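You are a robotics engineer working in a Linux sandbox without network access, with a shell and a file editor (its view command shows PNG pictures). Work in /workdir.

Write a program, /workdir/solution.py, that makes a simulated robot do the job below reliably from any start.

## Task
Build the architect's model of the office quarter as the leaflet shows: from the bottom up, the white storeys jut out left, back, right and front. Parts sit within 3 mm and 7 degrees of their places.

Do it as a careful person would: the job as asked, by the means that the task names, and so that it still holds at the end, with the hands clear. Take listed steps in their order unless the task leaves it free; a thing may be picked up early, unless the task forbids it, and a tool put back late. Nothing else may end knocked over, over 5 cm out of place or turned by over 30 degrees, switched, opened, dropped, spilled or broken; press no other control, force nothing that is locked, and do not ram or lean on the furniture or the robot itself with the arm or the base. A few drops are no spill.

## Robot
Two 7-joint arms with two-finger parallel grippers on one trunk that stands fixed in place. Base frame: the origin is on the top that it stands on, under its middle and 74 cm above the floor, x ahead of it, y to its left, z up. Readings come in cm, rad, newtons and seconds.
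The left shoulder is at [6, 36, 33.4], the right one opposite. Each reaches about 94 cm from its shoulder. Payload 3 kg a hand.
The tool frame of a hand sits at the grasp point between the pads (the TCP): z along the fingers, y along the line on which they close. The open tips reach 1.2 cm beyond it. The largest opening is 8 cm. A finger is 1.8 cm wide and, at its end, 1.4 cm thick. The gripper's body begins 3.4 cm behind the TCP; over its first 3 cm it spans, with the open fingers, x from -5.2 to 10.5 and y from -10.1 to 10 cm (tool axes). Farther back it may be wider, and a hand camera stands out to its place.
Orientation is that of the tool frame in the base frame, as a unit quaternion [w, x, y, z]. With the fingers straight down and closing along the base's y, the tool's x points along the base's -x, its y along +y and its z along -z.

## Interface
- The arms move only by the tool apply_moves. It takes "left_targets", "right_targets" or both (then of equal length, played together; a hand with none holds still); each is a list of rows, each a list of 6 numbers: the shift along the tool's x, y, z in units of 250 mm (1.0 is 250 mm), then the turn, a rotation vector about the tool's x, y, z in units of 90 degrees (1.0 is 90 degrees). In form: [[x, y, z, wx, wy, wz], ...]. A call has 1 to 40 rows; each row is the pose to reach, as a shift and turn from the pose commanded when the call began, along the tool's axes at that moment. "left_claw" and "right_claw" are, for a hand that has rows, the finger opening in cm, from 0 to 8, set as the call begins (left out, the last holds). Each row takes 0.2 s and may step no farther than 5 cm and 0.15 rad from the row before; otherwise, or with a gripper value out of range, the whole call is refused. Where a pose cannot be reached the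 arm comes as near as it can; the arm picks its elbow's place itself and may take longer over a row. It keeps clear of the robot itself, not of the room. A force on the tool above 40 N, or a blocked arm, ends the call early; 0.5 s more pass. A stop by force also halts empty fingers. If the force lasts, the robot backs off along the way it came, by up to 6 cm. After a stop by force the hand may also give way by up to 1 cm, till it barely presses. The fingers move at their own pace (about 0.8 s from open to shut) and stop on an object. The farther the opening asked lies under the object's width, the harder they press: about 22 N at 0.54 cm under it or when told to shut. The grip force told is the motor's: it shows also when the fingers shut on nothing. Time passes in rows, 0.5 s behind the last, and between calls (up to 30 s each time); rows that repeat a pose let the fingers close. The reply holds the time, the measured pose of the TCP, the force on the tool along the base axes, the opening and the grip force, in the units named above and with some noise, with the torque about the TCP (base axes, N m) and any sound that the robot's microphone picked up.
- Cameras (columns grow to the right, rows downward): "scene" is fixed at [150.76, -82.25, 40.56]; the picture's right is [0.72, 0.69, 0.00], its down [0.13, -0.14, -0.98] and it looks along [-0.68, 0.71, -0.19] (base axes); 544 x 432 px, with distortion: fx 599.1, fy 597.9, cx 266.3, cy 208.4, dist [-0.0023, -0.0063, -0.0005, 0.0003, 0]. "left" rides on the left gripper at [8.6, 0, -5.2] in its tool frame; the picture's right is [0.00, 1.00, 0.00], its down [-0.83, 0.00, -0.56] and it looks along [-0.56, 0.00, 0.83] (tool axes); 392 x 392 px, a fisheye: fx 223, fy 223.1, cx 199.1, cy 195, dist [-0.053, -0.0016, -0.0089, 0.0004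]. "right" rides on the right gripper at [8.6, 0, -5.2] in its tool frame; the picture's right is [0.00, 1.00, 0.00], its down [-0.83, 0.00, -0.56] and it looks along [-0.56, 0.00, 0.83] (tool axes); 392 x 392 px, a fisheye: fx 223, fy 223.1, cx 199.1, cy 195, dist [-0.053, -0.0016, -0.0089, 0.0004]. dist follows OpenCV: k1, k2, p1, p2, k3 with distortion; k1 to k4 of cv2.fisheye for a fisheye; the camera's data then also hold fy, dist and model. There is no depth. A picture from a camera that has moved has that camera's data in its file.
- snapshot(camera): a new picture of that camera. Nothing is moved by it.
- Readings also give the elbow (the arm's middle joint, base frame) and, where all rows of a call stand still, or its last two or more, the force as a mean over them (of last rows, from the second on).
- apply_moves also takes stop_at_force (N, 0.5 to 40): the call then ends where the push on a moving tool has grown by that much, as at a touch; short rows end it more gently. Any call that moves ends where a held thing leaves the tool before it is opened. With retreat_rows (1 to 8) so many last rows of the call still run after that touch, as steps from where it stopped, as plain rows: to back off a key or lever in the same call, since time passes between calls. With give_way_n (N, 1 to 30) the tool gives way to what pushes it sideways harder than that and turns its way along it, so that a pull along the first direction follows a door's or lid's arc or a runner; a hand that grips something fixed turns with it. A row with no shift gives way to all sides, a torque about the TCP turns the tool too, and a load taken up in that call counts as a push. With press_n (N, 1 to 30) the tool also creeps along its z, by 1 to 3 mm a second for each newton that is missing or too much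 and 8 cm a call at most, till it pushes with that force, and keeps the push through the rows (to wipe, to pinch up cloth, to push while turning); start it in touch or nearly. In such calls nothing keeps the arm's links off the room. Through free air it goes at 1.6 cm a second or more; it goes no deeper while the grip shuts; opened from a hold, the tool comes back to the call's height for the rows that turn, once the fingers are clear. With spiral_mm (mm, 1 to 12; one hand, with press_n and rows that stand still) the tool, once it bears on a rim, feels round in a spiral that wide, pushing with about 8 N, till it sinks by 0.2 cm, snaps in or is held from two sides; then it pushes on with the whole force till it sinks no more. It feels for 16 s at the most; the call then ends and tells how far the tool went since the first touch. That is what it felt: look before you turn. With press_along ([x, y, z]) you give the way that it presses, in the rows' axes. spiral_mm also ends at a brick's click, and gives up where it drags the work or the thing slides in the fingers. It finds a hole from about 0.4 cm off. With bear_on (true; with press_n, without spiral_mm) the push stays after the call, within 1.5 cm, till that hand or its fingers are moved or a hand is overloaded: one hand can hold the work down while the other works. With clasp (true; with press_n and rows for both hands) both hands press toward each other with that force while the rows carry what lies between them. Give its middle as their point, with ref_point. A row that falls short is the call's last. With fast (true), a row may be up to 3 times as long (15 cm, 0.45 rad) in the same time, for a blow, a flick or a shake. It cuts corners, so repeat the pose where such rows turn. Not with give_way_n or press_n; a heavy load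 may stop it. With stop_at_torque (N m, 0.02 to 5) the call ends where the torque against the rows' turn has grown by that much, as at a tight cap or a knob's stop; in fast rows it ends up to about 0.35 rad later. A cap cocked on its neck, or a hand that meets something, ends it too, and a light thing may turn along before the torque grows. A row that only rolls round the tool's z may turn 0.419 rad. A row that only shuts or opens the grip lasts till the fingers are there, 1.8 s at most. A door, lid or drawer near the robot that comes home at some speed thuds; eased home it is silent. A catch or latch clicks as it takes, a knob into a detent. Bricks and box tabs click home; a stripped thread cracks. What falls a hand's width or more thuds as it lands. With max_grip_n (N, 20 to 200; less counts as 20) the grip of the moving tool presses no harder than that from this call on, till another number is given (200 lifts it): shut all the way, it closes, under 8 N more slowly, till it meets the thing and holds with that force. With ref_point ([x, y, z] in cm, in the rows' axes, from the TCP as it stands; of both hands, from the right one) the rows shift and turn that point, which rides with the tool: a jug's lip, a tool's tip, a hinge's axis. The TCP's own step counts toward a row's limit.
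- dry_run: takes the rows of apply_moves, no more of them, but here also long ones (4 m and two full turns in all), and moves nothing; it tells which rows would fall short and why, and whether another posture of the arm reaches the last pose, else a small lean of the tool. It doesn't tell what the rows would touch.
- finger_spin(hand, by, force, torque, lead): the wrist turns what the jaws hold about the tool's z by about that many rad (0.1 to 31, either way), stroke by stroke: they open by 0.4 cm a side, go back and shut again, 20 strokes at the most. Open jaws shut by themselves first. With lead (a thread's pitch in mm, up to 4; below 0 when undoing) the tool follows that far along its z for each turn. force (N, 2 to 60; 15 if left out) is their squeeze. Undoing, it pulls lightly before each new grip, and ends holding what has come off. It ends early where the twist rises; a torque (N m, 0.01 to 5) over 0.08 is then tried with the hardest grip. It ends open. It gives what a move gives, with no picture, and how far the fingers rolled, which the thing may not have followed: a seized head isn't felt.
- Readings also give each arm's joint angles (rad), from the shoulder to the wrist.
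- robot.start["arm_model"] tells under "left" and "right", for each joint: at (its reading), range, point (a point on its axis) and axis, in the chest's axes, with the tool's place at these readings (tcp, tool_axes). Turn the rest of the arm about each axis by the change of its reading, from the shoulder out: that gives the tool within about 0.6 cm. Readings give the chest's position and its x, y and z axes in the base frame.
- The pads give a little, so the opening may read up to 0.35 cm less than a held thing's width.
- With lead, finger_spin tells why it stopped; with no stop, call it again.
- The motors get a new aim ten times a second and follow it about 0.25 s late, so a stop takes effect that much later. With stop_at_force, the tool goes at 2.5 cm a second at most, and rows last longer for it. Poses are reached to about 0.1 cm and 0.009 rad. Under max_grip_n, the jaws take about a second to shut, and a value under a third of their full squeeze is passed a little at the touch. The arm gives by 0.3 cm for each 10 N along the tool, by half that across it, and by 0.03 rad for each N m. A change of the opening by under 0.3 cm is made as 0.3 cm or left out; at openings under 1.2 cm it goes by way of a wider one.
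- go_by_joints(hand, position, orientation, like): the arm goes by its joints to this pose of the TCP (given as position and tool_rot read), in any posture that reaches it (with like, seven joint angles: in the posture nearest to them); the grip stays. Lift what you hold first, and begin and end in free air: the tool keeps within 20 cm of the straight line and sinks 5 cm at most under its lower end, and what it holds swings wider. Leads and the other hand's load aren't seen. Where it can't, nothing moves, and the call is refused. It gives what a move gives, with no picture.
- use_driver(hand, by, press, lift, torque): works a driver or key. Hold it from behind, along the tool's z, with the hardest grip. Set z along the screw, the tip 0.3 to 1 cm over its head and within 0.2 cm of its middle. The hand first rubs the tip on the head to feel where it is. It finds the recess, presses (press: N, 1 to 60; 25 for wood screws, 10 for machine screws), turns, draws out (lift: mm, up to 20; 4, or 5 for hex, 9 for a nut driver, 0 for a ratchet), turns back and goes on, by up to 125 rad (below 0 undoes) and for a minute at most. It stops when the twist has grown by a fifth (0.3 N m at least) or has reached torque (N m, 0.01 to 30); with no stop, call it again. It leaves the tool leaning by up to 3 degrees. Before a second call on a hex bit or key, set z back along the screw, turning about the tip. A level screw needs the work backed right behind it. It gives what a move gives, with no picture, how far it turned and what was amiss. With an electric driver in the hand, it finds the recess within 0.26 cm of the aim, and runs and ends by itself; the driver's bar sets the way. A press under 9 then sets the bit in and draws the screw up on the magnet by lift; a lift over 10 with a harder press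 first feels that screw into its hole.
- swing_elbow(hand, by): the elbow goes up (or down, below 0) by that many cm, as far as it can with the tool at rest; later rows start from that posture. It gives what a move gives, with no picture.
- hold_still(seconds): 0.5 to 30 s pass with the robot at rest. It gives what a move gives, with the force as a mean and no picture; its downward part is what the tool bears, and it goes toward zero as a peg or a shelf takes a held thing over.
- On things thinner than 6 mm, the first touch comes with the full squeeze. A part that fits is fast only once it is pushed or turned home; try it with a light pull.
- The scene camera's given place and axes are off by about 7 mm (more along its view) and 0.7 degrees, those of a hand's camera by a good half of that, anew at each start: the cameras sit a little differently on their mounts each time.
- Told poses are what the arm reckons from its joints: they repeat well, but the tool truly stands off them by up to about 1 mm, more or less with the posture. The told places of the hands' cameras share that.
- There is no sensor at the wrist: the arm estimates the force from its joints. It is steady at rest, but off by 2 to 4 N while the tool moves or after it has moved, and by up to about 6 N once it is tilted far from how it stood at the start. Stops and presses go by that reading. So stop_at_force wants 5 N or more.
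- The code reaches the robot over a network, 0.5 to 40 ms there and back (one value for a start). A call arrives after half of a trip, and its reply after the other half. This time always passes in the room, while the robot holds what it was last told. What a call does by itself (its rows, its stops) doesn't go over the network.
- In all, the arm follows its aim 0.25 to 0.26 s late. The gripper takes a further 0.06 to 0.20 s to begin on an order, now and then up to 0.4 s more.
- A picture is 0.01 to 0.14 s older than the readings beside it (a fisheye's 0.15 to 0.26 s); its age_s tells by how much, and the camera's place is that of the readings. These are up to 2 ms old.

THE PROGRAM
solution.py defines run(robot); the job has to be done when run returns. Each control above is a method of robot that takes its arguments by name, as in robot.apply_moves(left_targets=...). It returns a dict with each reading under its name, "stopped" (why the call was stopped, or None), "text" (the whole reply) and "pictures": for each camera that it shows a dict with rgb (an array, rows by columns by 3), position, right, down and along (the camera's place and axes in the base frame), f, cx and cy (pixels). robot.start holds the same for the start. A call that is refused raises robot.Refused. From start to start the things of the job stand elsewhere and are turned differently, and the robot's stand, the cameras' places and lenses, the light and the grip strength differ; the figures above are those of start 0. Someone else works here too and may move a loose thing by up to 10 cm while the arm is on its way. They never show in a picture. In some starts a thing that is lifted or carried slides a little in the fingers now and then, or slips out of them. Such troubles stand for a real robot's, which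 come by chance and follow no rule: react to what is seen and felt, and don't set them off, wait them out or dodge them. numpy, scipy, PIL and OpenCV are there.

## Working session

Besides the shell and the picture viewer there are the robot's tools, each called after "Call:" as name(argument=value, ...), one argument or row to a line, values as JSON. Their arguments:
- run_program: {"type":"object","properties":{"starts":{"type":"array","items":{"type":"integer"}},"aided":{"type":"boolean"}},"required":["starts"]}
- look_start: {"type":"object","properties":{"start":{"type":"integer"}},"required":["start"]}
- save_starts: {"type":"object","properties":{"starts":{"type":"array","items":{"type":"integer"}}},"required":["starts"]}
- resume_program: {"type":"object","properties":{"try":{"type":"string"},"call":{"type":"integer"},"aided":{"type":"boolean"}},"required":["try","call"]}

Start 0 reads:
time_s: 0.0
left_position: [50.94, 41.8, 28.14]
left_tool_rot: [0.0, 0.0, 1.0, 0.0]
left_ft_force: [0.0, 0.0, 0.0]
left_moment: [0.0, 0.0, 0.0]
left_opening: 8.0
left_grasp_force: 0.0
left_joint angles: [-0.14, -0.218, 0.01, 2.456, 0.003, 0.904, -0.131]
left_elbow: [7.21, 36.1, 65.99]
right_position: [69.44, -36.03, 28.09]
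right_tool_rot: [0.0, 0.0, 1.0, 0.0]
right_ft_force: [0.0, 0.0, 0.0]
right_moment: [0.0, 0.0, 0.0]
right_opening: 8.0
right_grasp_force: 0.1
right_joint angles: [-0.003, 0.304, 0.003, 1.796, -0.002, 1.04, 0.002]
right_elbow: [23.3, -36.0, 61.11]
chest position: [-0.02, 0.01, 33.4]
chest axes: [[1.0, 0.0, 0.0], [0.0, 1.0, 0.0], [0.0, 0.0, 1.0]]
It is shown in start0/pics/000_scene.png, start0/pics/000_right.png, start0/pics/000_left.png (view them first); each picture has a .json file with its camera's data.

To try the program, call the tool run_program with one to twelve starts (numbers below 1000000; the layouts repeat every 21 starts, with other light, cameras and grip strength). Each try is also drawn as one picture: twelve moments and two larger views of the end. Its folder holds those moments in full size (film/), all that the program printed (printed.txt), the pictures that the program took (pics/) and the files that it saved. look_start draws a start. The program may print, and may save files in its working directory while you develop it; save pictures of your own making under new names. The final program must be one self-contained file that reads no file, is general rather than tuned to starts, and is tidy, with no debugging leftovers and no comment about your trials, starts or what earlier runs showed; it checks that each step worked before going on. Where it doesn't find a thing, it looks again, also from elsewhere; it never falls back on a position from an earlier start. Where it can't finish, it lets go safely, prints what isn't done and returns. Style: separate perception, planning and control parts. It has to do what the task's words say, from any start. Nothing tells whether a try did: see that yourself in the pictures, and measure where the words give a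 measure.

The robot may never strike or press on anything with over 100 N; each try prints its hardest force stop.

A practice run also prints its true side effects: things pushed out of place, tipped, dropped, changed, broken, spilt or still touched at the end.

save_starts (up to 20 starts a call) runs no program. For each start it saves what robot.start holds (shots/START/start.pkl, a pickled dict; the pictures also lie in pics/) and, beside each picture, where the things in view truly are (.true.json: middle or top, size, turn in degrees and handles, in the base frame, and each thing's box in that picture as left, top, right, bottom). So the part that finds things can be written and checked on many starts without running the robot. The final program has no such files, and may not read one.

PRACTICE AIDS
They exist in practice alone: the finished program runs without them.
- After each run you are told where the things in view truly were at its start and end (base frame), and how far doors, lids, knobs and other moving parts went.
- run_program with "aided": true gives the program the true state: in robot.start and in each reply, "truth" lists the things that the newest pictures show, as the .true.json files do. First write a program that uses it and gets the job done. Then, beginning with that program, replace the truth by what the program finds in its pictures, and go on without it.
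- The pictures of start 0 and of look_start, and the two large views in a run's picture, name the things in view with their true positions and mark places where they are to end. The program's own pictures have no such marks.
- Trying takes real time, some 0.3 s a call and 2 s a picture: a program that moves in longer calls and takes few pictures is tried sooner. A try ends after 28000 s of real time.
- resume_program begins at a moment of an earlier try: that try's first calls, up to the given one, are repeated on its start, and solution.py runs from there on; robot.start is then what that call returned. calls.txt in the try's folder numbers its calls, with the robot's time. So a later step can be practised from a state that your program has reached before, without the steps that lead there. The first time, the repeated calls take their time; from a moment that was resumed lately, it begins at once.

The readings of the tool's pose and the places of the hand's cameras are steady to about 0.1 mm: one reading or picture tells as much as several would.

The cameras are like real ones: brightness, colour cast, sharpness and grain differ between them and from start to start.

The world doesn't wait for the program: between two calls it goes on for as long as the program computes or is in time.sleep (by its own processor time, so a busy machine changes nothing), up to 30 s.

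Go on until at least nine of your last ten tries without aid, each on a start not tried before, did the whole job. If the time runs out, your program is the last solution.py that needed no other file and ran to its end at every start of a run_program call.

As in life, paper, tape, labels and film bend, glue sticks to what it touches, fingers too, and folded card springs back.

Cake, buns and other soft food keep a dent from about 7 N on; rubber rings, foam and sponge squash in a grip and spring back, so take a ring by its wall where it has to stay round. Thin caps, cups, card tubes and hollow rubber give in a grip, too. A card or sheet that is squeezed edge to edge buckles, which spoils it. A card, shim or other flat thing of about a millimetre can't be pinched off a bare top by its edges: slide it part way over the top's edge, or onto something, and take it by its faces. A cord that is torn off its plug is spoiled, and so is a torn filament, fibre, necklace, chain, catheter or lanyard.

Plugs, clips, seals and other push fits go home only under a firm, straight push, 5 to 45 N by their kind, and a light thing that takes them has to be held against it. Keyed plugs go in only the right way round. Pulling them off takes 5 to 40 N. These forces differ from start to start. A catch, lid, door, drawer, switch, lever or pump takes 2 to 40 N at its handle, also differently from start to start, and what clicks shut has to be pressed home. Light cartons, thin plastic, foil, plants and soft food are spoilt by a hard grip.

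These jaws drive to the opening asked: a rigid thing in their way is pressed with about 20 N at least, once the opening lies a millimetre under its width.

```bash
cd /workdir; ls -laR . | head -50; cat start0/pics/*.json; nproc; free -g; python3 -V; pip list 2>/dev/null
```

```text
.:
total 16
drwxr-xr-x  4 agent agent 4096 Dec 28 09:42 .
drwxr-xr-x 22 root  root  4096 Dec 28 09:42 ..
drwxr-xr-x  2 agent agent 4096 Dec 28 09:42 pics
drwxr-xr-x  3 agent agent 4096 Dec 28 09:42 start0

./pics:
total 8
drwxr-xr-x 2 agent agent 4096 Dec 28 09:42 .
drwxr-xr-x 4 agent agent 4096 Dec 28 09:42 ..

./start0:
total 12
drwxr-xr-x 3 agent agent 4096 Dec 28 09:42 .
drwxr-xr-x 4 agent agent 4096 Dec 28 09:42 ..
drwxr-xr-x 2 agent agent 4096 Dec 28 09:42 pics

./start0/pics:
total 792
drwxr-xr-x 2 agent agent   4096 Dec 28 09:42 .
drwxr-xr-x 3 agent agent   4096 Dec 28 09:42 ..
-rw-r--r-- 1 agent agent    271 Jan  1  1970 000_left.json
-rw-r--r-- 1 agent agent 190766 Jan  1  1970 000_left.png
-rw-r--r-- 1 agent agent    271 Jan  1  1970 000_right.json
-rw-r--r-- 1 agent agent 230629 Jan  1  1970 000_right.png
-rw-r--r-- 1 agent agent    275 Jan  1  1970 000_scene.json
-rw-r--r-- 1 agent agent 363994 Jan  1  1970 000_scene.png
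{"position": [42.23, 41.92, 33.34], "right": [-0.0006, 1.0, -0.0011], "down": [0.8263, 0.0011, 0.5632], "along": [0.5632, -0.0006, -0.8263], "f": 223.0, "cx": 199.1, "cy": 195.0, "fy": 223.1, "dist": [-0.053, -0.0016, -0.0089, 0.0004], "model": "fisheye", "age_s": 0.197}{"position": [60.78, -35.97, 33.37], "right": [-0.001, 1.0, -0.0018], "down": [0.8264, 0.0018, 0.5631], "along": [0.5631, -0.0009, -0.8264], "f": 223.0, "cx": 199.1, "cy": 195.0, "fy": 223.1, "dist": [-0.053, -0.0016, -0.0089, 0.0004], "model": "fisheye", "age_s": 0.207}{"position": [150.76, -82.25, 40.56], "right": [0.7236, 0.6902, 0.0], "down": [0.1302, -0.1365, -0.982], "along": [-0.6778, 0.7106, -0.1887], "f": 599.1, "cx": 266.3, "cy": 208.4, "fy": 597.9, "dist": [-0.0023, -0.0063, -0.0005, 0.0003, 0], "model": "radial", "age_s": 0.064}2
               total        used        free      shared  buff/cache   available
Mem:               3           0           3           0           0           3
Swap:              0           0           0
Python 3.13.15
```

View /workdir/start0/pics/000_scene.png

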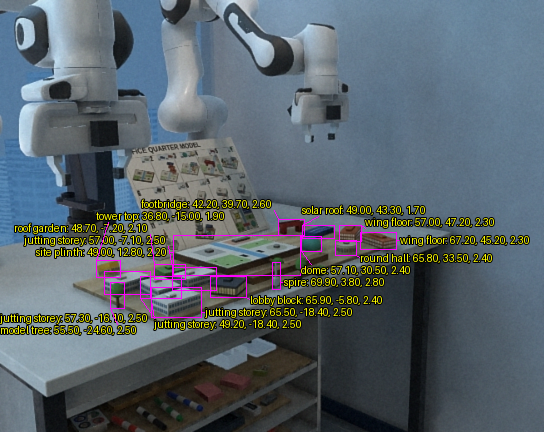

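View /workdir/start0/pics/000_right.png

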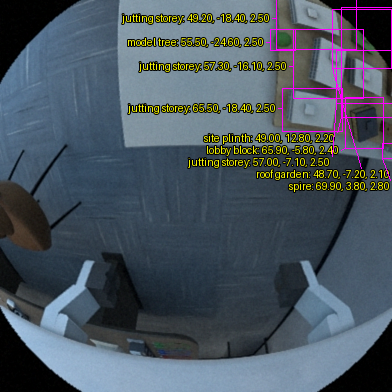

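View /workdir/start0/pics/000_left.png

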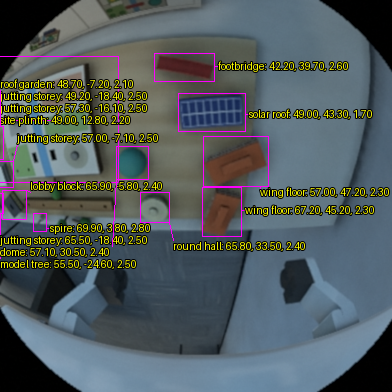

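Call:
save_starts(
  starts=[0,1,2,3,4,5,6,7,8,9,10,11,12,13,14,15,16,17,18,19],
)

```text
shots/0: start.pkl, pics/000_scene.true.json, pics/000_right.true.json, pics/000_left.true.json
shots/1: start.pkl, pics/000_scene.true.json, pics/000_right.true.json, pics/000_left.true.json
shots/2: start.pkl, pics/000_scene.true.json, pics/000_right.true.json, pics/000_left.true.json
shots/3: start.pkl, pics/000_scene.true.json, pics/000_right.true.json, pics/000_left.true.json
shots/4: start.pkl, pics/000_scene.true.json, pics/000_right.true.json, pics/000_left.true.json
shots/5: start.pkl, pics/000_scene.true.json, pics/000_right.true.json, pics/000_left.true.json
shots/6: start.pkl, pics/000_scene.true.json, pics/000_right.true.json, pics/000_left.true.json
shots/7: start.pkl, pics/000_scene.true.json, pics/000_right.true.json, pics/000_left.true.json
shots/8: start.pkl, pics/000_scene.true.json, pics/000_right.true.json, pics/000_left.true.json
shots/9: start.pkl, pics/000_scene.true.json, pics/000_right.true.json, pics/000_left.true.json
shots/10: start.pkl, pics/000_scene.true.json, pics/000_right.true.json, pics/000_left.true.json
shots/11: start.pkl, pics/000_scene.true.json, pics/000_right.true.json, pics/000_left.true.json
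shots/12: start.pkl, pics/000_scene.true.json, pics/000_right.true.json, pics/000_left.true.json
shots/13: start.pkl, pics/000_scene.true.json, pics/000_right.true.json, pics/000_left.true.json
shots/14: start.pkl, pics/000_scene.true.json, pics/000_right.true.json, pics/000_left.true.json
shots/15: start.pkl, pics/000_scene.true.json, pics/000_right.true.json, pics/000_left.true.json
shots/16: start.pkl, pics/000_scene.true.json, pics/000_right.true.json, pics/000_left.true.json
shots/17: start.pkl, pics/000_scene.true.json, pics/000_right.true.json, pics/000_left.true.json
shots/18: start.pkl, pics/000_scene.true.json, pics/000_right.true.json, pics/000_left.true.json
shots/19: start.pkl, pics/000_scene.true.json, pics/000_right.true.json, pics/000_left.true.json
```

Call:
look_start(
  start=1,
)

```text
time_s: 0.0
left_position: [48.95, 32.87, 25.85]
left_tool_rot: [0.0, 0.0, 1.0, 0.0]
left_ft_force: [0.0, 0.0, 0.0]
left_moment: [0.0, 0.0, 0.0]
left_opening: 8.0
left_grasp_force: 0.1
left_joint angles: [0.007, -0.251, 0.065, 2.552, 0.023, 0.84, 0.056]
left_elbow: [6.11, 35.51, 66.07]
right_position: [69.41, -35.98, 25.81]
right_tool_rot: [0.0, 0.0, 1.0, 0.0]
right_ft_force: [0.0, 0.0, 0.0]
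right_moment: [0.0, 0.0, 0.0]
right_opening: 8.0
right_grasp_force: 0.1
right_joint angles: [-0.014, 0.328, 0.016, 1.822, -0.005, 0.991, 0.003]
right_elbow: [24.0, -36.1, 60.68]
chest position: [0.01, -0.01, 33.39]
chest axes: [[1.0, 0.0, 0.0], [0.0, 1.0, 0.0], [0.0, 0.0, 1.0]]
pictures: runs/002_start1/pics/000_scene.png, runs/002_start1/pics/000_right.png, runs/002_start1/pics/000_left.png
```

```bash
cd /workdir; ls -R shots/0 runs; cat shots/0/pics/000_scene.true.json; echo; python3 -c "
import pickle
d=pickle.load(open('shots/0/start.pkl','rb'))
for k,v in d.items():
    if k=='pictures':
        for c,p in v.items(): print(c,{a:(b if a!='rgb' else b.shape) for a,b in p.items()})
    else: print(k,':',v)
"; python3 -c "import numpy,scipy,cv2,PIL;print(numpy.__version__,scipy.__version__,cv2.__version__,PIL.__version__)"; python3 -c "import matplotlib"; which gcc g++
```

```text
runs:
002_start1

runs/002_start1:
pics

runs/002_start1/pics:
000_left.json
000_left.png
000_right.json
000_right.png
000_scene.json
000_scene.png

shots/0:
pics
start.pkl

shots/0/pics:
000_left.json
000_left.png
000_left.true.json
000_right.json
000_right.png
000_right.true.json
000_scene.json
000_scene.png
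000_scene.true.json
{"time_s": 0.0, "things": [{"name": "site plinth", "centre": [49.0, 12.8, 2.2], "size": [24.0, 19.0, 2.5], "yaw": 90.0, "tilt": 0, "foot_top_z": [0.9, 3.4], "box": [173, 235, 300, 275]}, {"name": "lobby block", "centre": [65.9, -5.8, 2.4], "size": [5.6, 5.6, 2.9], "yaw": 25.0, "tilt": 0, "foot_top_z": [0.9, 3.8], "box": [210, 276, 246, 297]}, {"name": "jutting storey", "centre": [65.5, -18.4, 2.5], "size": [7.6, 5.0, 3.1], "yaw": 90.0, "tilt": 0, "foot_top_z": [0.9, 4.0], "box": [151, 287, 201, 317]}, {"name": "jutting storey", "centre": [57.3, -16.1, 2.5], "size": [7.6, 5.0, 3.1], "yaw": -7.0, "tilt": 0, "foot_top_z": [0.9, 4.0], "box": [140, 276, 181, 298]}, {"name": "jutting storey", "centre": [57.0, -7.1, 2.5], "size": [7.6, 5.0, 3.1], "yaw": 90.0, "tilt": 0, "foot_top_z": [0.9, 4.0], "box": [172, 267, 216, 290]}, {"name": "jutting storey", "centre": [49.2, -18.4, 2.5], "size": [7.6, 5.0, 3.1], "yaw": 93.0, "tilt": 0, "foot_top_z": [0.9, 4.0], "box": [104, 271, 150, 294]}, {"name": "roof garden", "centre": [48.7, -7.2, 2.1], "size": [5.0, 5.0, 2.3], "yaw": 82.0, "tilt": 0, "foot_top_z": [0.9, 3.2], "box": [154, 264, 185, 279]}, {"name": "tower top", "centre": [36.8, -15.0, 1.9], "size": [3.4, 3.4, 2.4], "yaw": -68.0, "tilt": 21, "foot_top_z": [0.0, 3.8], "box": [96, 260, 120, 277]}, {"name": "spire", "centre": [69.9, 3.8, 2.8], "size": [1.4, 1.4, 5.6], "yaw": -36.0, "tilt": 0, "foot_top_z": [0.0, 5.6], "box": [272, 262, 280, 289]}, {"name": "wing floor", "centre": [67.2, 45.2, 2.3], "size": [9.0, 4.4, 2.7], "yaw": -16.0, "tilt": 0, "foot_top_z": [0.9, 3.6], "box": [360, 232, 396, 249]}, {"name": "wing floor", "centre": [57.0, 47.2, 2.3], "size": [9.0, 4.4, 2.7], "yaw": 115.0, "tilt": 0, "foot_top_z": [0.9, 3.6], "box": [339, 225, 361, 241]}, {"name":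 "solar roof", "centre": [49.0, 43.3, 1.7], "size": [9.0, 4.4, 1.5], "yaw": 95.0, "tilt": 0, "foot_top_z": [0.9, 2.4], "box": [302, 225, 334, 238]}, {"name": "round hall", "centre": [65.8, 33.5, 2.4], "size": [5.0, 5.0, 2.9], "yaw": 160.0, "tilt": 0, "foot_top_z": [0.9, 3.8], "box": [335, 240, 356, 255]}, {"name": "dome", "centre": [57.1, 30.5, 2.4], "size": [5.0, 5.0, 3.0], "yaw": 161.0, "tilt": 0, "foot_top_z": [0.9, 3.9], "box": [301, 236, 321, 251]}, {"name": "footbridge", "centre": [42.2, 39.7, 2.6], "size": [7.2, 2.0, 3.3], "yaw": 76.0, "tilt": 0, "foot_top_z": [0.9, 4.2], "box": [278, 219, 304, 235]}, {"name": "model tree", "centre": [55.5, -24.6, 2.5], "size": [2.3, 2.3, 5.0], "yaw": -163.0, "tilt": 0, "foot_top_z": [0.0, 5.0], "box": [110, 282, 124, 308]}]}
stopped : None
text : time_s: 0.0
left_position: [50.94, 41.8, 28.14]
left_tool_rot: [0.0, 0.0, 1.0, 0.0]
left_ft_force: [0.0, 0.0, 0.0]
left_moment: [0.0, 0.0, 0.0]
left_opening: 8.0
left_grasp_force: 0.0
left_joint angles: [-0.14, -0.218, 0.01, 2.456, 0.003, 0.904, -0.131]
left_elbow: [7.21, 36.1, 65.99]
right_position: [69.44, -36.03, 28.09]
right_tool_rot: [0.0, 0.0, 1.0, 0.0]
right_ft_force: [0.0, 0.0, 0.0]
right_moment: [0.0, 0.0, 0.0]
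right_opening: 8.0
right_grasp_force: 0.1
right_joint angles: [-0.003, 0.304, 0.003, 1.796, -0.002, 1.04, 0.002]
right_elbow: [23.3, -36.0, 61.11]
chest position: [-0.02, 0.01, 33.4]
chest axes: [[1.0, 0.0, 0.0], [0.0, 1.0, 0.0], [0.0, 0.0, 1.0]]
time_s : 0.0
left_position : [50.94, 41.8, 28.14]
left_tool_rot : [0.0, 0.0, 1.0, 0.0]
left_ft_force : [0.0, 0.0, 0.0]
left_moment : [0.0, 0.0, 0.0]
left_opening : 8.0
left_grasp_force : 0.0
left_joint angles : [-0.14, -0.218, 0.01, 2.456, 0.003, 0.904, -0.131]
left_elbow : [7.21, 36.1, 65.99]
right_position : [69.44, -36.03, 28.09]
right_tool_rot : [0.0, 0.0, 1.0, 0.0]
right_ft_force : [0.0, 0.0, 0.0]
right_moment : [0.0, 0.0, 0.0]
right_opening : 8.0
right_grasp_force : 0.1
right_joint angles : [-0.003, 0.304, 0.003, 1.796, -0.002, 1.04, 0.002]
right_elbow : [23.3, -36.0, 61.11]
chest position : [-0.02, 0.01, 33.4]
chest axes : [[1.0, 0.0, 0.0], [0.0, 1.0, 0.0], [0.0, 0.0, 1.0]]
scene {'position': array([150.76, -82.25,  40.56]), 'right': array([0.7236, 0.6902, 0.    ]), 'down': array([ 0.1302, -0.1365, -0.982 ]), 'along': array([-0.6778,  0.7106, -0.1887]), 'f': 599.1, 'cx': 266.3, 'cy': 208.4, 'fy': 597.9, 'dist': array([-0.0023, -0.0063, -0.0005,  0.0003,  0.    ]), 'model': 'radial', 'age_s': 0.064, 'rgb': (432, 544, 3)}
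right {'position': array([ 60.78, -35.97,  33.37]), 'right': array([-0.001 ,  1.    , -0.0018]), 'down': array([0.8264, 0.0018, 0.5631]), 'along': array([ 0.5631, -0.0009, -0.8264]), 'f': 223.0, 'cx': 199.1, 'cy': 195.0, 'fy': 223.1, 'dist': array([-0.053 , -0.0016, -0.0089,  0.0004]), 'model': 'fisheye', 'age_s': 0.207, 'rgb': (392, 392, 3)}
left {'position': array([42.23, 41.92, 33.34]), 'right': array([-6.0e-04,  1.0e+00, -1.1e-03]), 'down': array([0.8263, 0.0011, 0.5632]), 'along': array([ 5.632e-01, -6.000e-04, -8.263e-01]), 'f': 223.0, 'cx': 199.1, 'cy': 195.0, 'fy': 223.1, 'dist': array([-0.053 , -0.0016, -0.0089,  0.0004]), 'model': 'fisheye', 'age_s': 0.197, 'rgb': (392, 392, 3)}
arm_model : {'left': {'at': [-0.13963, -0.21869, 0.01134, 2.45481, 0.00349, 0.90478, -0.13107], 'range': [[-2.86234, 2.86234], [-1.72788, 1.72788], [-2.86234, 2.86234], [0.10472, 3.03687], [-2.86234, 2.86234], [-0.57596, 3.12414], [-3.64774, 2.07694]], 'point': [[6.0, 36.0, 0.0], [6.0, 36.0, 0.0], [-0.79, 35.05, 30.85], [7.2, 36.07, 32.64], [42.2, 40.64, 15.43], [42.2, 40.64, 15.43], [50.94, 41.79, 4.73]], 'axis': [[0.0, 0.0, -1.0], [-0.1392, 0.9903, 0.0], [0.2148, 0.0302, -0.9762], [-0.1283, 0.9917, 0.0025], [-0.78, -0.1024, 0.6173], [-0.1304, 0.9915, -0.0003], [-0.0007, 0.0002, 1.0]], 'slides': [False, False, False, False, False, False, False], 'tcp': [50.94, 41.79, -5.27], 'tool_axes': [[-1.0, 0.0003, -0.0007], [0.0003, 1.0, -0.0002], [0.0007, -0.0002, -1.0]]}, 'right': {'at': [-0.00314, 0.30404, 0.00314, 1.79629, -0.00192, 1.04074, 0.00105], 'range': [[-2.86234, 2.86234], [-1.72788, 1.72788], [-2.86234, 2.86234], [0.10472, 3.03687], [-2.86234, 2.86234], [-0.57596, 3.12414], [-3.64774, 2.07694]], 'point': [[6.0, -36.0, 0.0], [6.0, -36.0, 0.0], [15.46, -36.03, 30.15], [23.33, -36.03,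 27.68], [60.64, -36.02, 15.4], [60.64, -36.02, 15.4], [69.44, -36.02, 4.71]], 'axis': [[0.0, 0.0, 1.0], [0.0031, 1.0, 0.0], [0.2994, -0.0009, 0.9541], [0.0, 1.0, 0.001], [0.863, 0.0005, -0.5052], [-0.001, 1.0, -0.0007], [0.0004, -0.0007, -1.0]], 'slides': [False, False, False, False, False, False, False], 'tcp': [69.45, -36.02, -5.29], 'tool_axes': [[-1.0, 0.0, -0.0004], [0.0, 1.0, -0.0007], [0.0004, -0.0007, -1.0]]}}
2.3.5 1.16.1 4.12.0 12.3.0Traceback (most recent call last):
  File "<string>", line 1, in <module>
    import matplotlib
ModuleNotFoundError: No module named 'matplotlib'
which: no gcc in (/usr/local/sbin:/usr/local/bin:/usr/sbin:/usr/bin:/sbin:/bin)
which: no g++ in (/usr/local/sbin:/usr/local/bin:/usr/sbin:/usr/bin:/sbin:/bin)
```

View /workdir/runs/002_start1/pics/000_scene.png

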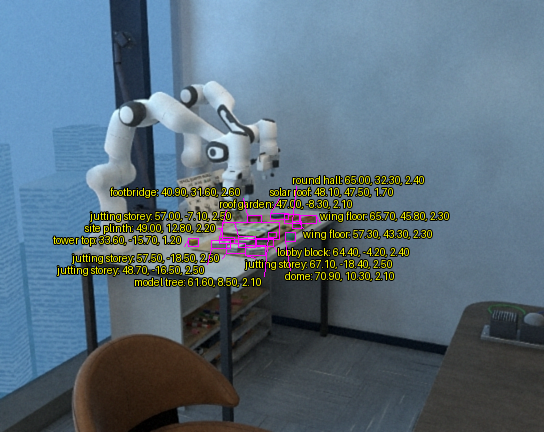

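```bash
cd /workdir; python3 -c "
import json,glob
for s in range(20):
    seen={}
    L=[]
    for c in ['scene','left','right']:
        d=json.load(open(f'shots/{s}/pics/000_{c}.true.json'))
        for t in d['things']:
            k=(t['name'],tuple(t['centre']))
            if k not in seen:
                seen[k]=1;L.append(t)
    import pickle
    p=pickle.load(open(f'shots/{s}/start.pkl','rb'))
    print('=== start',s,p['left_position'],p['right_position'],p['pictures']['scene']['position'],p['pictures']['scene']['f'])
    for t in L: print('  ',t['name'],t['centre'],t['size'],t['yaw'],t['tilt'],t['foot_top_z'],{k:v for k,v in t.items() if k not in ['name','centre','size','yaw','tilt','foot_top_z','box']} or '')
" > layouts.txt; head -120 layouts.txt
python3 -c "
from PIL import Image
im=Image.open('shots/0/pics/000_scene.png').crop((80,120,420,330)).resize((1360,840),Image.LANCZOS); im.save('/tmp/a.png')
"
```

```text
=== start 0 [50.94, 41.8, 28.14] [69.44, -36.03, 28.09] [150.76 -82.25  40.56] 599.1
   site plinth [49.0, 12.8, 2.2] [24.0, 19.0, 2.5] 90.0 0 [0.9, 3.4] 
   lobby block [65.9, -5.8, 2.4] [5.6, 5.6, 2.9] 25.0 0 [0.9, 3.8] 
   jutting storey [65.5, -18.4, 2.5] [7.6, 5.0, 3.1] 90.0 0 [0.9, 4.0] 
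   jutting storey [57.3, -16.1, 2.5] [7.6, 5.0, 3.1] -7.0 0 [0.9, 4.0] 
   jutting storey [57.0, -7.1, 2.5] [7.6, 5.0, 3.1] 90.0 0 [0.9, 4.0] 
   jutting storey [49.2, -18.4, 2.5] [7.6, 5.0, 3.1] 93.0 0 [0.9, 4.0] 
   roof garden [48.7, -7.2, 2.1] [5.0, 5.0, 2.3] 82.0 0 [0.9, 3.2] 
   tower top [36.8, -15.0, 1.9] [3.4, 3.4, 2.4] -68.0 21 [0.0, 3.8] 
   spire [69.9, 3.8, 2.8] [1.4, 1.4, 5.6] -36.0 0 [0.0, 5.6] 
   wing floor [67.2, 45.2, 2.3] [9.0, 4.4, 2.7] -16.0 0 [0.9, 3.6] 
   wing floor [57.0, 47.2, 2.3] [9.0, 4.4, 2.7] 115.0 0 [0.9, 3.6] 
   solar roof [49.0, 43.3, 1.7] [9.0, 4.4, 1.5] 95.0 0 [0.9, 2.4] 
   round hall [65.8, 33.5, 2.4] [5.0, 5.0, 2.9] 160.0 0 [0.9, 3.8] 
   dome [57.1, 30.5, 2.4] [5.0, 5.0, 3.0] 161.0 0 [0.9, 3.9] 
   footbridge [42.2, 39.7, 2.6] [7.2, 2.0, 3.3] 76.0 0 [0.9, 4.2] 
   model tree [55.5, -24.6, 2.5] [2.3, 2.3, 5.0] -163.0 0 [0.0, 5.0] 
=== start 1 [48.95, 32.87, 25.85] [69.41, -35.98, 25.81] [ 178.45 -239.     73.91] 599.1
   site plinth [49.0, 12.8, 2.2] [24.0, 19.0, 2.5] 90.0 0 [0.9, 3.4] 
   lobby block [64.4, -4.2, 2.4] [5.6, 5.6, 2.9] 91.0 0 [0.9, 3.8] 
   jutting storey [67.1, -18.4, 2.5] [7.6, 5.0, 3.1] -136.0 0 [0.9, 4.0] 
   jutting storey [57.5, -18.5, 2.5] [7.6, 5.0, 3.1] -90.0 0 [0.9, 4.0] 
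   jutting storey [57.0, -7.1, 2.5] [7.6, 5.0, 3.1] 90.0 0 [0.9, 4.0] 
   jutting storey [48.7, -16.5, 2.5] [7.6, 5.0, 3.1] -158.0 0 [0.9, 4.0] 
   roof garden [47.0, -8.3, 2.1] [5.0, 5.0, 2.3] -107.0 0 [0.9, 3.2] 
   tower top [33.6, -15.7, 1.2] [3.4, 3.4, 2.4] 158.0 0 [0.0, 2.4] 
   spire [60.9, 4.8, 3.7] [1.4, 1.4, 5.6] 81.0 0 [0.9, 6.5] 
   wing floor [65.7, 45.8, 2.3] [9.0, 4.4, 2.7] -99.0 0 [0.9, 3.6] 
   wing floor [57.3, 43.3, 2.3] [9.0, 4.4, 2.7] 86.0 0 [0.9, 3.6] 
   solar roof [48.1, 47.5, 1.7] [9.0, 4.4, 1.5] 63.0 0 [0.9, 2.4] 
   round hall [65.0, 32.3, 2.4] [5.0, 5.0, 2.9] 90.0 0 [0.9, 3.8] 
   dome [70.9, 10.3, 2.1] [5.0, 5.0, 3.0] -72.0 15 [-0.2, 4.3] 
   footbridge [40.9, 31.6, 2.6] [7.2, 2.0, 3.3] 33.0 0 [0.9, 4.2] 
   model tree [61.6, 8.5, 2.1] [2.3, 2.3, 5.0] 133.0 90 [0.9, 3.2] 
=== start 2 [50.81, 39.81, 31.22] [54.97, -8.89, 31.72] [ 91.91 -61.05  42.18] 481.7
   site plinth [48.7, 13.2, 2.2] [24.0, 19.0, 2.5] 91.0 0 [0.9, 3.4] 
   lobby block [65.4, -6.5, 2.4] [5.6, 5.6, 2.9] 96.0 0 [0.9, 3.8] 
   jutting storey [65.8, -17.7, 2.5] [7.6, 5.0, 3.1] 91.0 0 [0.9, 4.0] 
   jutting storey [57.8, -17.9, 2.5] [7.6, 5.0, 3.1] -89.0 0 [0.9, 4.0] 
   jutting storey [57.1, -6.5, 2.5] [7.6, 5.0, 3.1] 91.0 0 [0.9, 4.0] 
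   jutting storey [49.5, -18.0, 2.5] [7.6, 5.0, 3.1] 94.0 0 [0.9, 4.0] 
   roof garden [48.8, -6.8, 2.1] [5.0, 5.0, 2.3] 83.0 0 [0.9, 3.2] 
   tower top [40.2, -9.1, 2.1] [3.4, 3.4, 2.4] 62.0 0 [0.9, 3.3] 
   spire [60.8, 15.9, 3.7] [1.4, 1.4, 5.6] -178.0 0 [0.9, 6.5] 
   wing floor [69.0, 50.8, 2.1] [9.0, 4.4, 2.7] 84.0 11 [0.0, 4.1] 
   wing floor [56.4, 43.9, 2.3] [9.0, 4.4, 2.7] 87.0 0 [0.9, 3.6] 
   solar roof [48.1, 43.7, 1.7] [9.0, 4.4, 1.5] 96.0 0 [0.9, 2.4] 
   round hall [68.1, 34.1, 2.4] [5.0, 5.0, 2.9] -91.0 0 [0.9, 3.8] 
   dome [54.3, 30.3, 2.4] [5.0, 5.0, 3.0] -38.0 0 [0.9, 3.9] 
   footbridge [38.8, 40.2, 2.6] [7.2, 2.0, 3.3] 128.0 0 [0.9, 4.2] 
   model tree [62.2, 2.8, 2.3] [2.3, 2.3, 5.0] -77.0 101 [0.7, 3.9] 
=== start 3 [46.08, 27.91, 32.0] [64.5, -13.75, 35.39] [143.02 -71.95  55.06] 599.1
   site plinth [49.4, 12.7, 2.2] [24.0, 19.0, 2.5] 90.0 0 [0.9, 3.4] 
   lobby block [65.8, -7.2, 2.4] [5.6, 5.6, 2.9] 95.0 0 [0.9, 3.8] 
   jutting storey [66.0, -18.4, 2.5] [7.6, 5.0, 3.1] 90.0 0 [0.9, 4.0] 
   jutting storey [58.0, -18.5, 2.5] [7.6, 5.0, 3.1] -90.0 0 [0.9, 4.0] 
   jutting storey [57.5, -7.1, 2.5] [7.6, 5.0, 3.1] 90.0 0 [0.9, 4.0] 
   jutting storey [49.8, -18.5, 2.5] [7.6, 5.0, 3.1] 93.0 0 [0.9, 4.0] 
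   roof garden [49.9, -5.3, 2.1] [5.0, 5.0, 2.3] -17.0 0 [0.9, 3.2] 
   tower top [39.7, -4.5, 2.1] [3.4, 3.4, 2.4] -157.0 0 [0.9, 3.3] 
   spire [68.4, 22.1, 3.7] [1.4, 1.4, 5.6] 168.0 0 [0.9, 6.5] 
   wing floor [60.1, 47.9, 2.3] [9.0, 4.4, 2.7] -58.0 0 [0.9, 3.6] 
   wing floor [52.9, 36.9, 2.3] [9.0, 4.4, 2.7] 4.0 0 [0.9, 3.6] 
   solar roof [49.6, 49.9, 1.6] [9.0, 4.4, 1.5] -77.0 11 [0.0, 3.3] 
   round hall [65.3, 32.3, 2.4] [5.0, 5.0, 2.9] 90.0 0 [0.9, 3.8] 
   dome [57.4, 29.8, 2.4] [5.0, 5.0, 3.0] 102.0 0 [0.9, 3.9] 
   footbridge [39.3, 41.6, 2.6] [7.2, 2.0, 3.3] 98.0 0 [0.9, 4.2] 
   model tree [64.6, -1.1, 2.0] [2.3, 2.3, 5.0] 54.0 90 [0.6, 3.4] 
=== start 4 [44.39, 34.09, 35.51] [52.13, -7.78, 32.78] [103.72 -96.81  39.77] 599.1
   site plinth [47.4, 16.1, 2.2] [24.0, 19.0, 2.5] 89.0 0 [0.9, 3.4] 
   lobby block [66.4, -3.1, 2.4] [5.6, 5.6, 2.9] 174.0 0 [0.9, 3.8] 
   jutting storey [63.4, -15.4, 2.5] [7.6, 5.0, 3.1] 89.0 0 [0.9, 4.0] 
   jutting storey [55.4, -15.4, 2.5] [7.6, 5.0, 3.1] -91.0 0 [0.9, 4.0] 
   jutting storey [55.1, -4.0, 2.5] [7.6, 5.0, 3.1] 89.0 0 [0.9, 4.0] 
   jutting storey [47.1, -15.1, 2.5] [7.6, 5.0, 3.1] 92.0 0 [0.9, 4.0] 
   roof garden [47.3, -6.6, 2.1] [5.0, 5.0, 2.3] 0.0 0 [0.9, 3.2] 
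   tower top [40.1, -12.1, 2.1] [3.4, 3.4, 2.4] 60.0 0 [0.9, 3.3] 
   spire [67.1, 13.3, 3.7] [1.4, 1.4, 5.6] -156.0 0 [0.9, 6.5] 
   wing floor [65.1, 44.1, 2.3] [9.0, 4.4, 2.7] 177.0 0 [0.9, 3.6] 
   wing floor [56.3, 46.4, 2.3] [9.0, 4.4, 2.7] 85.0 0 [0.9, 3.6] 
   solar roof [47.4, 45.1, 1.7] [9.0, 4.4, 1.5] 45.0 0 [0.9, 2.4] 
   round hall [63.8, 35.3, 2.4] [5.0, 5.0, 2.9] 89.0 0 [0.9, 3.8] 
   dome [55.3, 35.5, 2.4] [5.0, 5.0, 3.0] 89.0 0 [0.9, 3.9] 
   footbridge [38.0, 36.7, 2.2] [7.2, 2.0, 3.3] -6.0 10 [-0.1, 4.4] 
   model tree [67.1, 8.2, 2.0] [2.3, 2.3, 5.0] 169.0 90 [0.6, 3.4] 
=== start 5 [51.66, 38.76, 26.73] [59.21, -15.12, 35.67] [  95.29 -103.14   39.19] 599.1
   site plinth [48.4, 12.1, 2.2] [24.0, 19.0, 2.5] 89.0 0 [0.9, 3.4] 
   lobby block [69.8, 4.7, 2.1] [5.6, 5.6, 2.9] 94.0 14 [0.0, 4.3] 
   jutting storey [64.9, -17.0, 2.5] [7.6, 5.0, 3.1] -81.0 0 [0.9, 4.0] 
   jutting storey [56.3, -19.1, 2.5] [7.6, 5.0, 3.1] 118.0 0 [0.9, 4.0] 
   jutting storey [56.2, -7.9, 2.5] [7.6, 5.0, 3.1] 89.0 0 [0.9, 4.0] 
   jutting storey [48.3, -19.1, 2.5] [7.6, 5.0, 3.1] 92.0 0 [0.9, 4.0] 
   roof garden [47.9, -7.9, 2.1] [5.0, 5.0, 2.3] 81.0 0 [0.9, 3.2] 
   tower top [41.0, -20.0, 2.1] [3.4, 3.4, 2.4] -90.0 0 [0.9, 3.3] 
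   spire [69.6, 22.1, 2.8] [1.4, 1.4, 5.6] -43.0 0 [0.0, 5.6] 
   wing floor [65.2, 42.4, 2.3] [9.0, 4.4, 2.7] 92.0 0 [0.9, 3.6] 
   wing floor [57.5, 50.1, 2.1] [9.0, 4.4, 2.7] 78.0 9 [0.0, 4.2] 
   solar roof [48.7, 42.6, 1.7] [9.0, 4.4, 1.5] 94.0 0 [0.9, 2.4] 
   round hall [67.2, 28.2, 2.4] [5.0, 5.0, 2.9] -103.0 0 [0.9, 3.8] 
   dome [50.3, 33.7, 2.4] [5.0, 5.0, 3.0] 9.0 0 [0.9, 3.9] 
   footbridge [40.3, 35.0, 2.6] [7.2, 2.0, 3.3] 50.0 0 [0.9, 4.2] 
   model tree [67.4, -1.9, 2.0] [2.3, 2.3, 5.0] 102.0 90 [0.6, 3.4] 
=== start 6 [49.88, 46.83, 27.73] [54.58, -9.43, 26.74] [ 119.51 -129.94   67.83] 599.1
   site plinth [49.0, 12.8, 2.2] [24.0, 19.0, 2.5] 90.0 0 [0.9, 3.4] 
   lobby block [67.9, -10.4, 2.4] [5.6, 5.6, 2.9] -3.0 0 [0.9, 3.8] 
   jutting storey [65.5, -18.4, 2.5] [7.6, 5.0, 3.1] 90.0 0 [0.9, 4.0] 
   jutting storey [57.5, -18.5, 2.5] [7.6, 5.0, 3.1] -90.0 0 [0.9, 4.0] 
   jutting storey [57.0, -7.1, 2.5] [7.6, 5.0, 3.1] 90.0 0 [0.9, 4.0] 
   jutting storey [49.2, -18.4, 2.5] [7.6, 5.0, 3.1] 93.0 0 [0.9, 4.0] 
   roof garden [48.7, -7.2, 2.1] [5.0, 5.0, 2.3] 82.0 0 [0.9, 3.2] 
   tower top [42.5, -8.0, 2.1] [3.4, 3.4, 2.4] -78.0 0 [0.9, 3.3] 
   spire [63.2, 13.6, 3.7] [1.4, 1.4, 5.6] 176.0 0 [0.9, 6.5] 
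   wing floor [66.9, 50.1, 2.2] [9.0, 4.4, 2.7] 138.0 11 [0.0, 4.4] 
   wing floor [56.6, 44.6, 2.3] [9.0, 4.4, 2.7] 100.0 0 [0.9, 3.6] 
   solar roof [49.0, 43.3, 1.7] [9.0, 4.4, 1.5] 95.0 0 [0.9, 2.4] 
   round hall [70.9, 36.7, 2.0] [5.0, 5.0, 2.9] -145.0 15 [-0.2, 4.3] 
   dome [56.5, 32.3, 2.4] [5.0, 5.0, 3.0] 90.0 0 [0.9, 3.9] 
   footbridge [42.0, 42.0, 2.6] [7.2, 2.0, 3.3] -63.0 0 [0.9, 4.2] 
   model tree [70.4, 17.8, 2.5] [2.3, 2.3, 5.0] 82.0 0 [0.0, 5.0] 
=== start 7 [59.11, 36.48, 26.31] [56.7, -18.8, 32.43] [116.9  -57.46  36.72] 501.4
```

View /tmp/a.png

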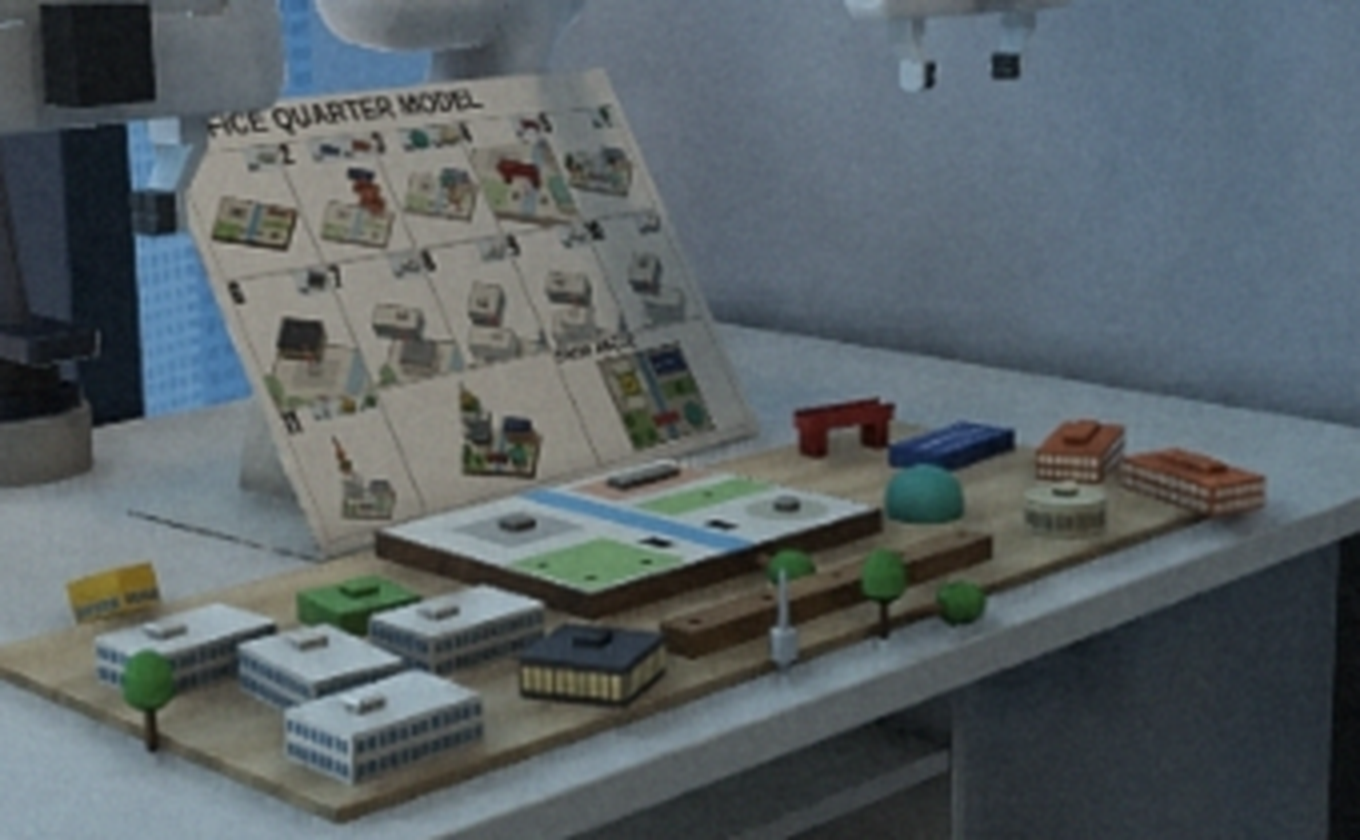

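```bash
cd /workdir; sed -n 120,400p layouts.txt | sed -E 's/\[[0-9.]+, [0-9.]+, [0-9.]+\] (-?[0-9]+)\.0 /\1 /' | grep -v "^$" | awk '/===/{print; next}{printf "%s;", $0} /model tree/{print ""}' | sed 's/   / /g; s/jutting storey/JS/g; s/ 0 \[0.9, [0-9.]*\] //g'
python3 -c "
from PIL import Image
W=Image.new('RGB',(544*4,432*5))
for s in range(20):
    W.paste(Image.open(f'shots/{s}/pics/000_scene.png'),((s%4)*544,(s//4)*432))
W.save('/tmp/a.png')
"
```

```text
=== start 7 [59.11, 36.48, 26.31] [56.7, -18.8, 32.43] [116.9  -57.46  36.72] 501.4
 site plinth [49.0, 12.8, 2.2] 90; lobby block [65.3, -7.2, 2.4] 95; JS [65.5, -18.4, 2.5] 90; JS [57.5, -18.5, 2.5] -90; JS [57.0, -7.1, 2.5] 90; JS [48.9, -22.2, 2.5] -124; roof garden [47.6, -12.7, 2.1] 133; tower top [33.7, -14.7, 1.2] 12 0 [0.0, 2.4] ; spire [71.9, 7.3, 0.6] -103 104 [-1.0, 2.2] ; wing floor [65.5, 43.3, 2.3] 93; wing floor [57.3, 43.3, 2.3] 86; solar roof [48.0, 49.7, 1.7] -117; round hall [70.5, 25.5, 2.1] 120 17 [-0.3, 4.5] ; dome [70.6, 12.7, 2.1] 174 16 [-0.1, 4.3] ; footbridge [39.6, 35.7, 2.6] -18; model tree [68.0, 17.3, 2.3] 132 101 [0.2, 4.4] ;
=== start 8 [38.06, 55.34, 28.81] [56.16, 1.65, 32.57] [ 90.39 -60.42  42.25] 513.3
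 site plinth [44.1, 18.5, 2.2] 91; lobby block [64.5, 4.0, 2.4] 168; JS [61.1, -12.4, 2.5] 91; JS [53.1, -12.6, 2.5] -89; JS [52.5, -1.2, 2.5] 91; JS [43.7, -15.1, 2.5] -10; roof garden [44.2, -1.5, 2.1] 83; tower top [35.0, -16.6, 2.1] 73; spire [60.6, 48.6, 3.7] 169; wing floor [58.3, 55.5, 2.3] -93; wing floor [51.9, 49.1, 2.3] 87; solar roof [43.6, 49.0, 1.7] 96; round hall [60.3, 43.1, 2.4] 33; dome [47.9, 38.0, 2.4] -2; footbridge [29.2, 37.0, 1.0] 89 90 [0.0, 2.0] ; model tree [57.0, 12.5, 2.1] 173 90 [0.9, 3.2] ;
=== start 9 [50.13, 36.93, 35.59] [54.34, -13.28, 29.02] [ 97.01 -63.06  47.89] 511.5
 site plinth [49.2, 8.1, 2.2] 88; lobby block [67.6, -13.4, 2.4] 179; JS [64.4, -23.8, 2.5] 88; JS [56.5, -22.3, 2.5] 71; JS [56.4, -12.1, 2.5] 88; JS [48.2, -23.1, 2.5] 91; roof garden [48.1, -11.9, 2.1] 80; tower top [38.7, -11.3, 2.1] 150; spire [63.0, 5.7, 3.7] 40; wing floor [67.0, 41.8, 2.3] -63; wing floor [58.7, 38.2, 2.3] 84; solar roof [51.7, 38.5, 1.7] -89; round hall [66.0, 26.9, 2.4] 88; dome [58.5, 26.5, 2.4] -155; footbridge [40.7, 30.8, 2.6] -65; model tree [73.7, -0.9, 1.1] 90 90 [-0.3, 2.5] ;
=== start 10 [51.14, 34.83, 28.28] [60.53, -11.14, 26.92] [128.9  -84.29  41.99] 599.1
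 site plinth [47.6, 9.3, 2.2] -3; lobby block [69.4, -7.4, 2.4] -115; JS [65.5, -18.3, 2.5] 90; JS [57.5, -18.4, 2.5] -90; JS [58.6, -7.4, 2.5] 96; JS [49.2, -18.2, 2.5] 93; roof garden [48.7, -7.0, 2.1] 82; tower top [36.3, -10.9, 1.8] 139 16 [0.0, 3.6] ; spire [61.1, 2.7, 2.2] 55 69 [0.3, 4.1] ; wing floor [66.3, 41.3, 2.3] -161; wing floor [57.6, 43.4, 2.3] 86; solar roof [47.4, 45.9, 1.7] -163; round hall [65.2, 32.4, 2.4] 90; dome [51.7, 27.9, 2.4] 124; footbridge [39.2, 30.2, 2.6] -44; model tree [68.2, -0.4, 2.0] 131 90 [0.6, 3.4] ;
=== start 11 [51.22, 37.27, 27.98] [65.41, -7.25, 30.38] [119.38 -94.89  44.32] 599.1
 site plinth [49.0, 12.8, 2.2] 90; lobby block [65.3, -7.2, 2.4] 95; JS [65.5, -18.4, 2.5] 90; JS [57.5, -18.5, 2.5] -90; JS [57.0, -7.1, 2.5] 90; JS [49.2, -18.4, 2.5] 93; roof garden [48.7, -7.2, 2.1] 82; tower top [37.0, -18.2, 2.0] 132 21 [0.0, 4.0] ; spire [70.2, 11.0, 2.8] -16 0 [0.0, 5.6] ; wing floor [70.0, 45.6, 2.2] 73 15 [0.0, 4.4] ; wing floor [57.3, 43.3, 2.3] 86; solar roof [47.6, 40.3, 1.7] -105; round hall [65.0, 32.3, 2.4] 90; dome [56.5, 32.3, 2.4] 90; footbridge [38.7, 38.7, 2.6] 85; model tree [62.4, 6.1, 2.0] -140 90 [0.6, 3.4] ;
=== start 12 [49.44, 34.17, 33.86] [53.98, -6.35, 30.28] [ 93.57 -99.5 68.43] 599.1
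 site plinth [48.5, 10.9, 2.2] 90; lobby block [64.9, -11.3, 2.4] 118; JS [65.0, -20.3, 2.5] 90; JS [57.0, -20.4, 2.5] -90; JS [56.5, -9.0, 2.5] 90; JS [48.7, -20.3, 2.5] 93; roof garden [48.2, -9.1, 2.1] 82; tower top [36.2, -15.8, 1.9] 141 19 [0.0, 3.8] ; spire [57.5, 35.2, 3.7] 148; wing floor [69.5, 41.2, 2.2] 80 17 [0.0, 4.3] ; wing floor [60.1, 45.4, 2.3] 178; solar roof [47.1, 36.8, 1.7] 135; round hall [68.8, 8.6, 2.4] -180; dome [56.0, 30.4, 2.4] 90; footbridge [39.8, 45.4, 2.6] 22; model tree [61.3, 5.0, 2.2] -99 98 [0.5, 4.0] ;
=== start 13 [58.82, 36.44, 29.66] [52.9, -14.71, 29.7] [135.18 -77.77  43.93] 599.1
 site plinth [49.0, 12.8, 2.2] 90; lobby block [66.5, -4.9, 2.4] -66; JS [65.5, -18.4, 2.5] 90; JS [57.5, -18.5, 2.5] -90; JS [57.0, -7.1, 2.5] 90; JS [49.2, -18.4, 2.5] 93; roof garden [48.7, -7.2, 2.1] 82; tower top [37.8, -14.5, 2.1] 13; spire [62.7, 11.2, 3.7] 165; wing floor [70.6, 42.5, 2.0] 77 13 [0.0, 4.0] ; wing floor [57.3, 43.3, 2.3] 86; solar roof [50.1, 46.9, 1.7] -102; round hall [52.4, 29.6, 2.4] -144; dome [48.9, 37.2, 2.4] 83; footbridge [37.2, 39.2, 2.2] -35 10 [-0.1, 4.4] ; model tree [68.7, 1.6, 2.0] -6 90 [0.6, 3.4] ;
=== start 14 [51.75, 42.82, 29.64] [54.77, -7.92, 27.31] [117.28 -53.45  37.27] 465.2
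 site plinth [48.9, 12.0, 2.2] 90; lobby block [65.3, -8.0, 2.4] 95; JS [65.6, -19.2, 2.5] 90; JS [57.6, -19.3, 2.5] -90; JS [57.0, -7.9, 2.5] 90; JS [47.3, -22.5, 2.5] -67; roof garden [48.7, -8.0, 2.1] 82; tower top [36.3, -20.4, 1.8] -5 22 [0.0, 3.5] ; spire [73.3, 23.1, 0.7] 90 90 [-0.1, 1.5] ; wing floor [68.2, 46.8, 2.3] -145; wing floor [57.1, 42.5, 2.3] 86; solar roof [47.2, 44.2, 1.7] -45; round hall [50.1, 28.6, 2.4] -20; dome [57.3, 28.5, 2.4] 178; footbridge [39.7, 39.4, 2.6] -93; model tree [68.2, 0.5, 2.0] 33 90 [0.6, 3.4] ;
=== start 15 [47.33, 29.98, 29.5] [64.09, -11.08, 34.11] [106.02 -59.72  49.03] 532.4
 site plinth [51.4, 9.2, 2.2] -91; lobby block [67.4, -9.2, 2.4] 103; JS [67.1, -20.2, 2.5] 93; JS [59.2, -20.8, 2.5] -87; JS [58.0, -9.4, 2.5] 93; JS [50.9, -21.2, 2.5] 96; roof garden [49.7, -10.0, 2.1] 85; tower top [39.5, -16.9, 2.1] -18; spire [74.1, 21.7, 0.7] 92 90 [-0.3, 1.6] ; wing floor [66.8, 41.8, 2.3] -47; wing floor [55.2, 40.9, 2.3] 89; solar roof [49.0, 43.9, 1.7] 92; round hall [66.8, 30.8, 2.4] -7; dome [51.5, 27.1, 2.4] -84; footbridge [41.4, 44.3, 2.6] 103; model tree [68.2, -2.5, 2.1] 166 90 [0.9, 3.2] ;
=== start 16 [51.83, 42.66, 28.93] [54.69, -12.1, 28.16] [ 57.55 -72.39  40.73] 532.6
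 site plinth [48.3, 15.4, 2.2] 90; lobby block [69.4, 2.5, 2.2] -89 18 [0.0, 4.5] ; JS [66.3, -14.6, 2.5] -23; JS [56.8, -15.9, 2.5] -90; JS [56.3, -4.5, 2.5] 90; JS [48.5, -15.8, 2.5] 93; roof garden [48.0, -4.6, 2.1] 82; tower top [39.9, -22.3, 1.9] 114 21 [0.0, 3.8] ; spire [60.1, 13.2, 2.1] -107 72 [0.3, 3.9] ; wing floor [67.0, 49.9, 2.3] -14; wing floor [56.7, 45.9, 2.3] 86; solar roof [48.4, 45.9, 1.7] 95; round hall [64.4, 34.9, 2.4] 90; dome [49.6, 35.7, 2.4] -79; footbridge [42.7, 38.0, 2.6] 96; model tree [62.3, 4.1, 2.3] -134 101 [0.4, 4.2] ;
=== start 17 [52.79, 43.7, 31.38] [54.82, -2.8, 30.31] [ 78.38 -74.27  38.43] 532.0
 site plinth [49.0, 12.8, 2.2] 90; lobby block [65.0, -9.4, 2.4] 159; JS [65.5, -18.4, 2.5] 90; JS [57.8, -18.8, 2.5] 95; JS [57.0, -7.1, 2.5] 90; JS [49.2, -18.4, 2.5] 93; roof garden [47.9, -8.1, 2.1] -64; tower top [36.0, -19.8, 1.7] -66 15 [0.0, 3.5] ; spire [48.1, 29.7, 3.7] 38; wing floor [65.5, 43.3, 2.3] 93; wing floor [57.3, 43.3, 2.3] 86; solar roof [49.0, 43.3, 1.7] 95; round hall [70.2, 32.0, 2.2] -81 20 [-0.1, 4.5] ; dome [59.3, 32.9, 2.4] 139; footbridge [39.1, 33.1, 2.6] -120; model tree [68.2, -0.8, 2.1] -16 90 [0.9, 3.2] ;
=== start 18 [51.11, 40.31, 29.39] [53.54, -10.8, 26.04] [ 75.54 -72.68  37.68] 486.4
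 site plinth [49.0, 12.8, 2.2] 90; lobby block [68.0, -6.2, 2.4] 141; JS [67.3, -19.9, 2.5] -174; JS [57.5, -18.5, 2.5] -90; JS [57.0, -7.1, 2.5] 90; JS [49.2, -18.4, 2.5] 93; roof garden [48.7, -7.2, 2.1] 82; tower top [40.3, -21.2, 2.1] -77; spire [69.4, 10.7, 3.7] -131; wing floor [69.4, 49.6, 2.2] -122 9 [0.0, 4.3] ; wing floor [57.3, 43.3, 2.3] 86; solar roof [49.4, 41.4, 1.7] 116; round hall [65.0, 32.3, 2.4] 90; dome [49.3, 30.0, 2.4] -50; footbridge [41.6, 40.0, 2.6] -78; model tree [70.5, 6.6, 2.5] 174 0 [0.0, 5.0] ;
=== start 19 [58.79, 27.7, 29.77] [61.78, -25.45, 26.7] [124.86 -53.19  34.49] 522.4
 site plinth [49.0, 12.8, 2.2] 90; lobby block [68.0, -4.9, 2.4] 155; JS [65.5, -18.4, 2.5] 90; JS [57.5, -18.5, 2.5] -90; JS [57.0, -7.1, 2.5] 90; JS [49.2, -18.4, 2.5] 93; roof garden [48.7, -7.2, 2.1] 82; tower top [36.1, -3.6, 1.7] 175 20 [0.0, 3.4] ; spire [68.3, 11.5, 3.7] -86; wing floor [67.8, 39.5, 2.3] -59; wing floor [54.8, 47.5, 2.3] 104; solar roof [47.4, 50.9, 1.5] -79 9 [0.0, 3.0] ; round hall [70.2, 27.0, 2.2] -131 19 [-0.4, 4.7] ; dome [56.5, 32.3, 2.4] 90; footbridge [38.0, 40.3, 2.2] -165 10 [-0.1, 4.4] ; model tree [69.2, 3.4, 2.0] -69 90 [0.6, 3.4] ;
```

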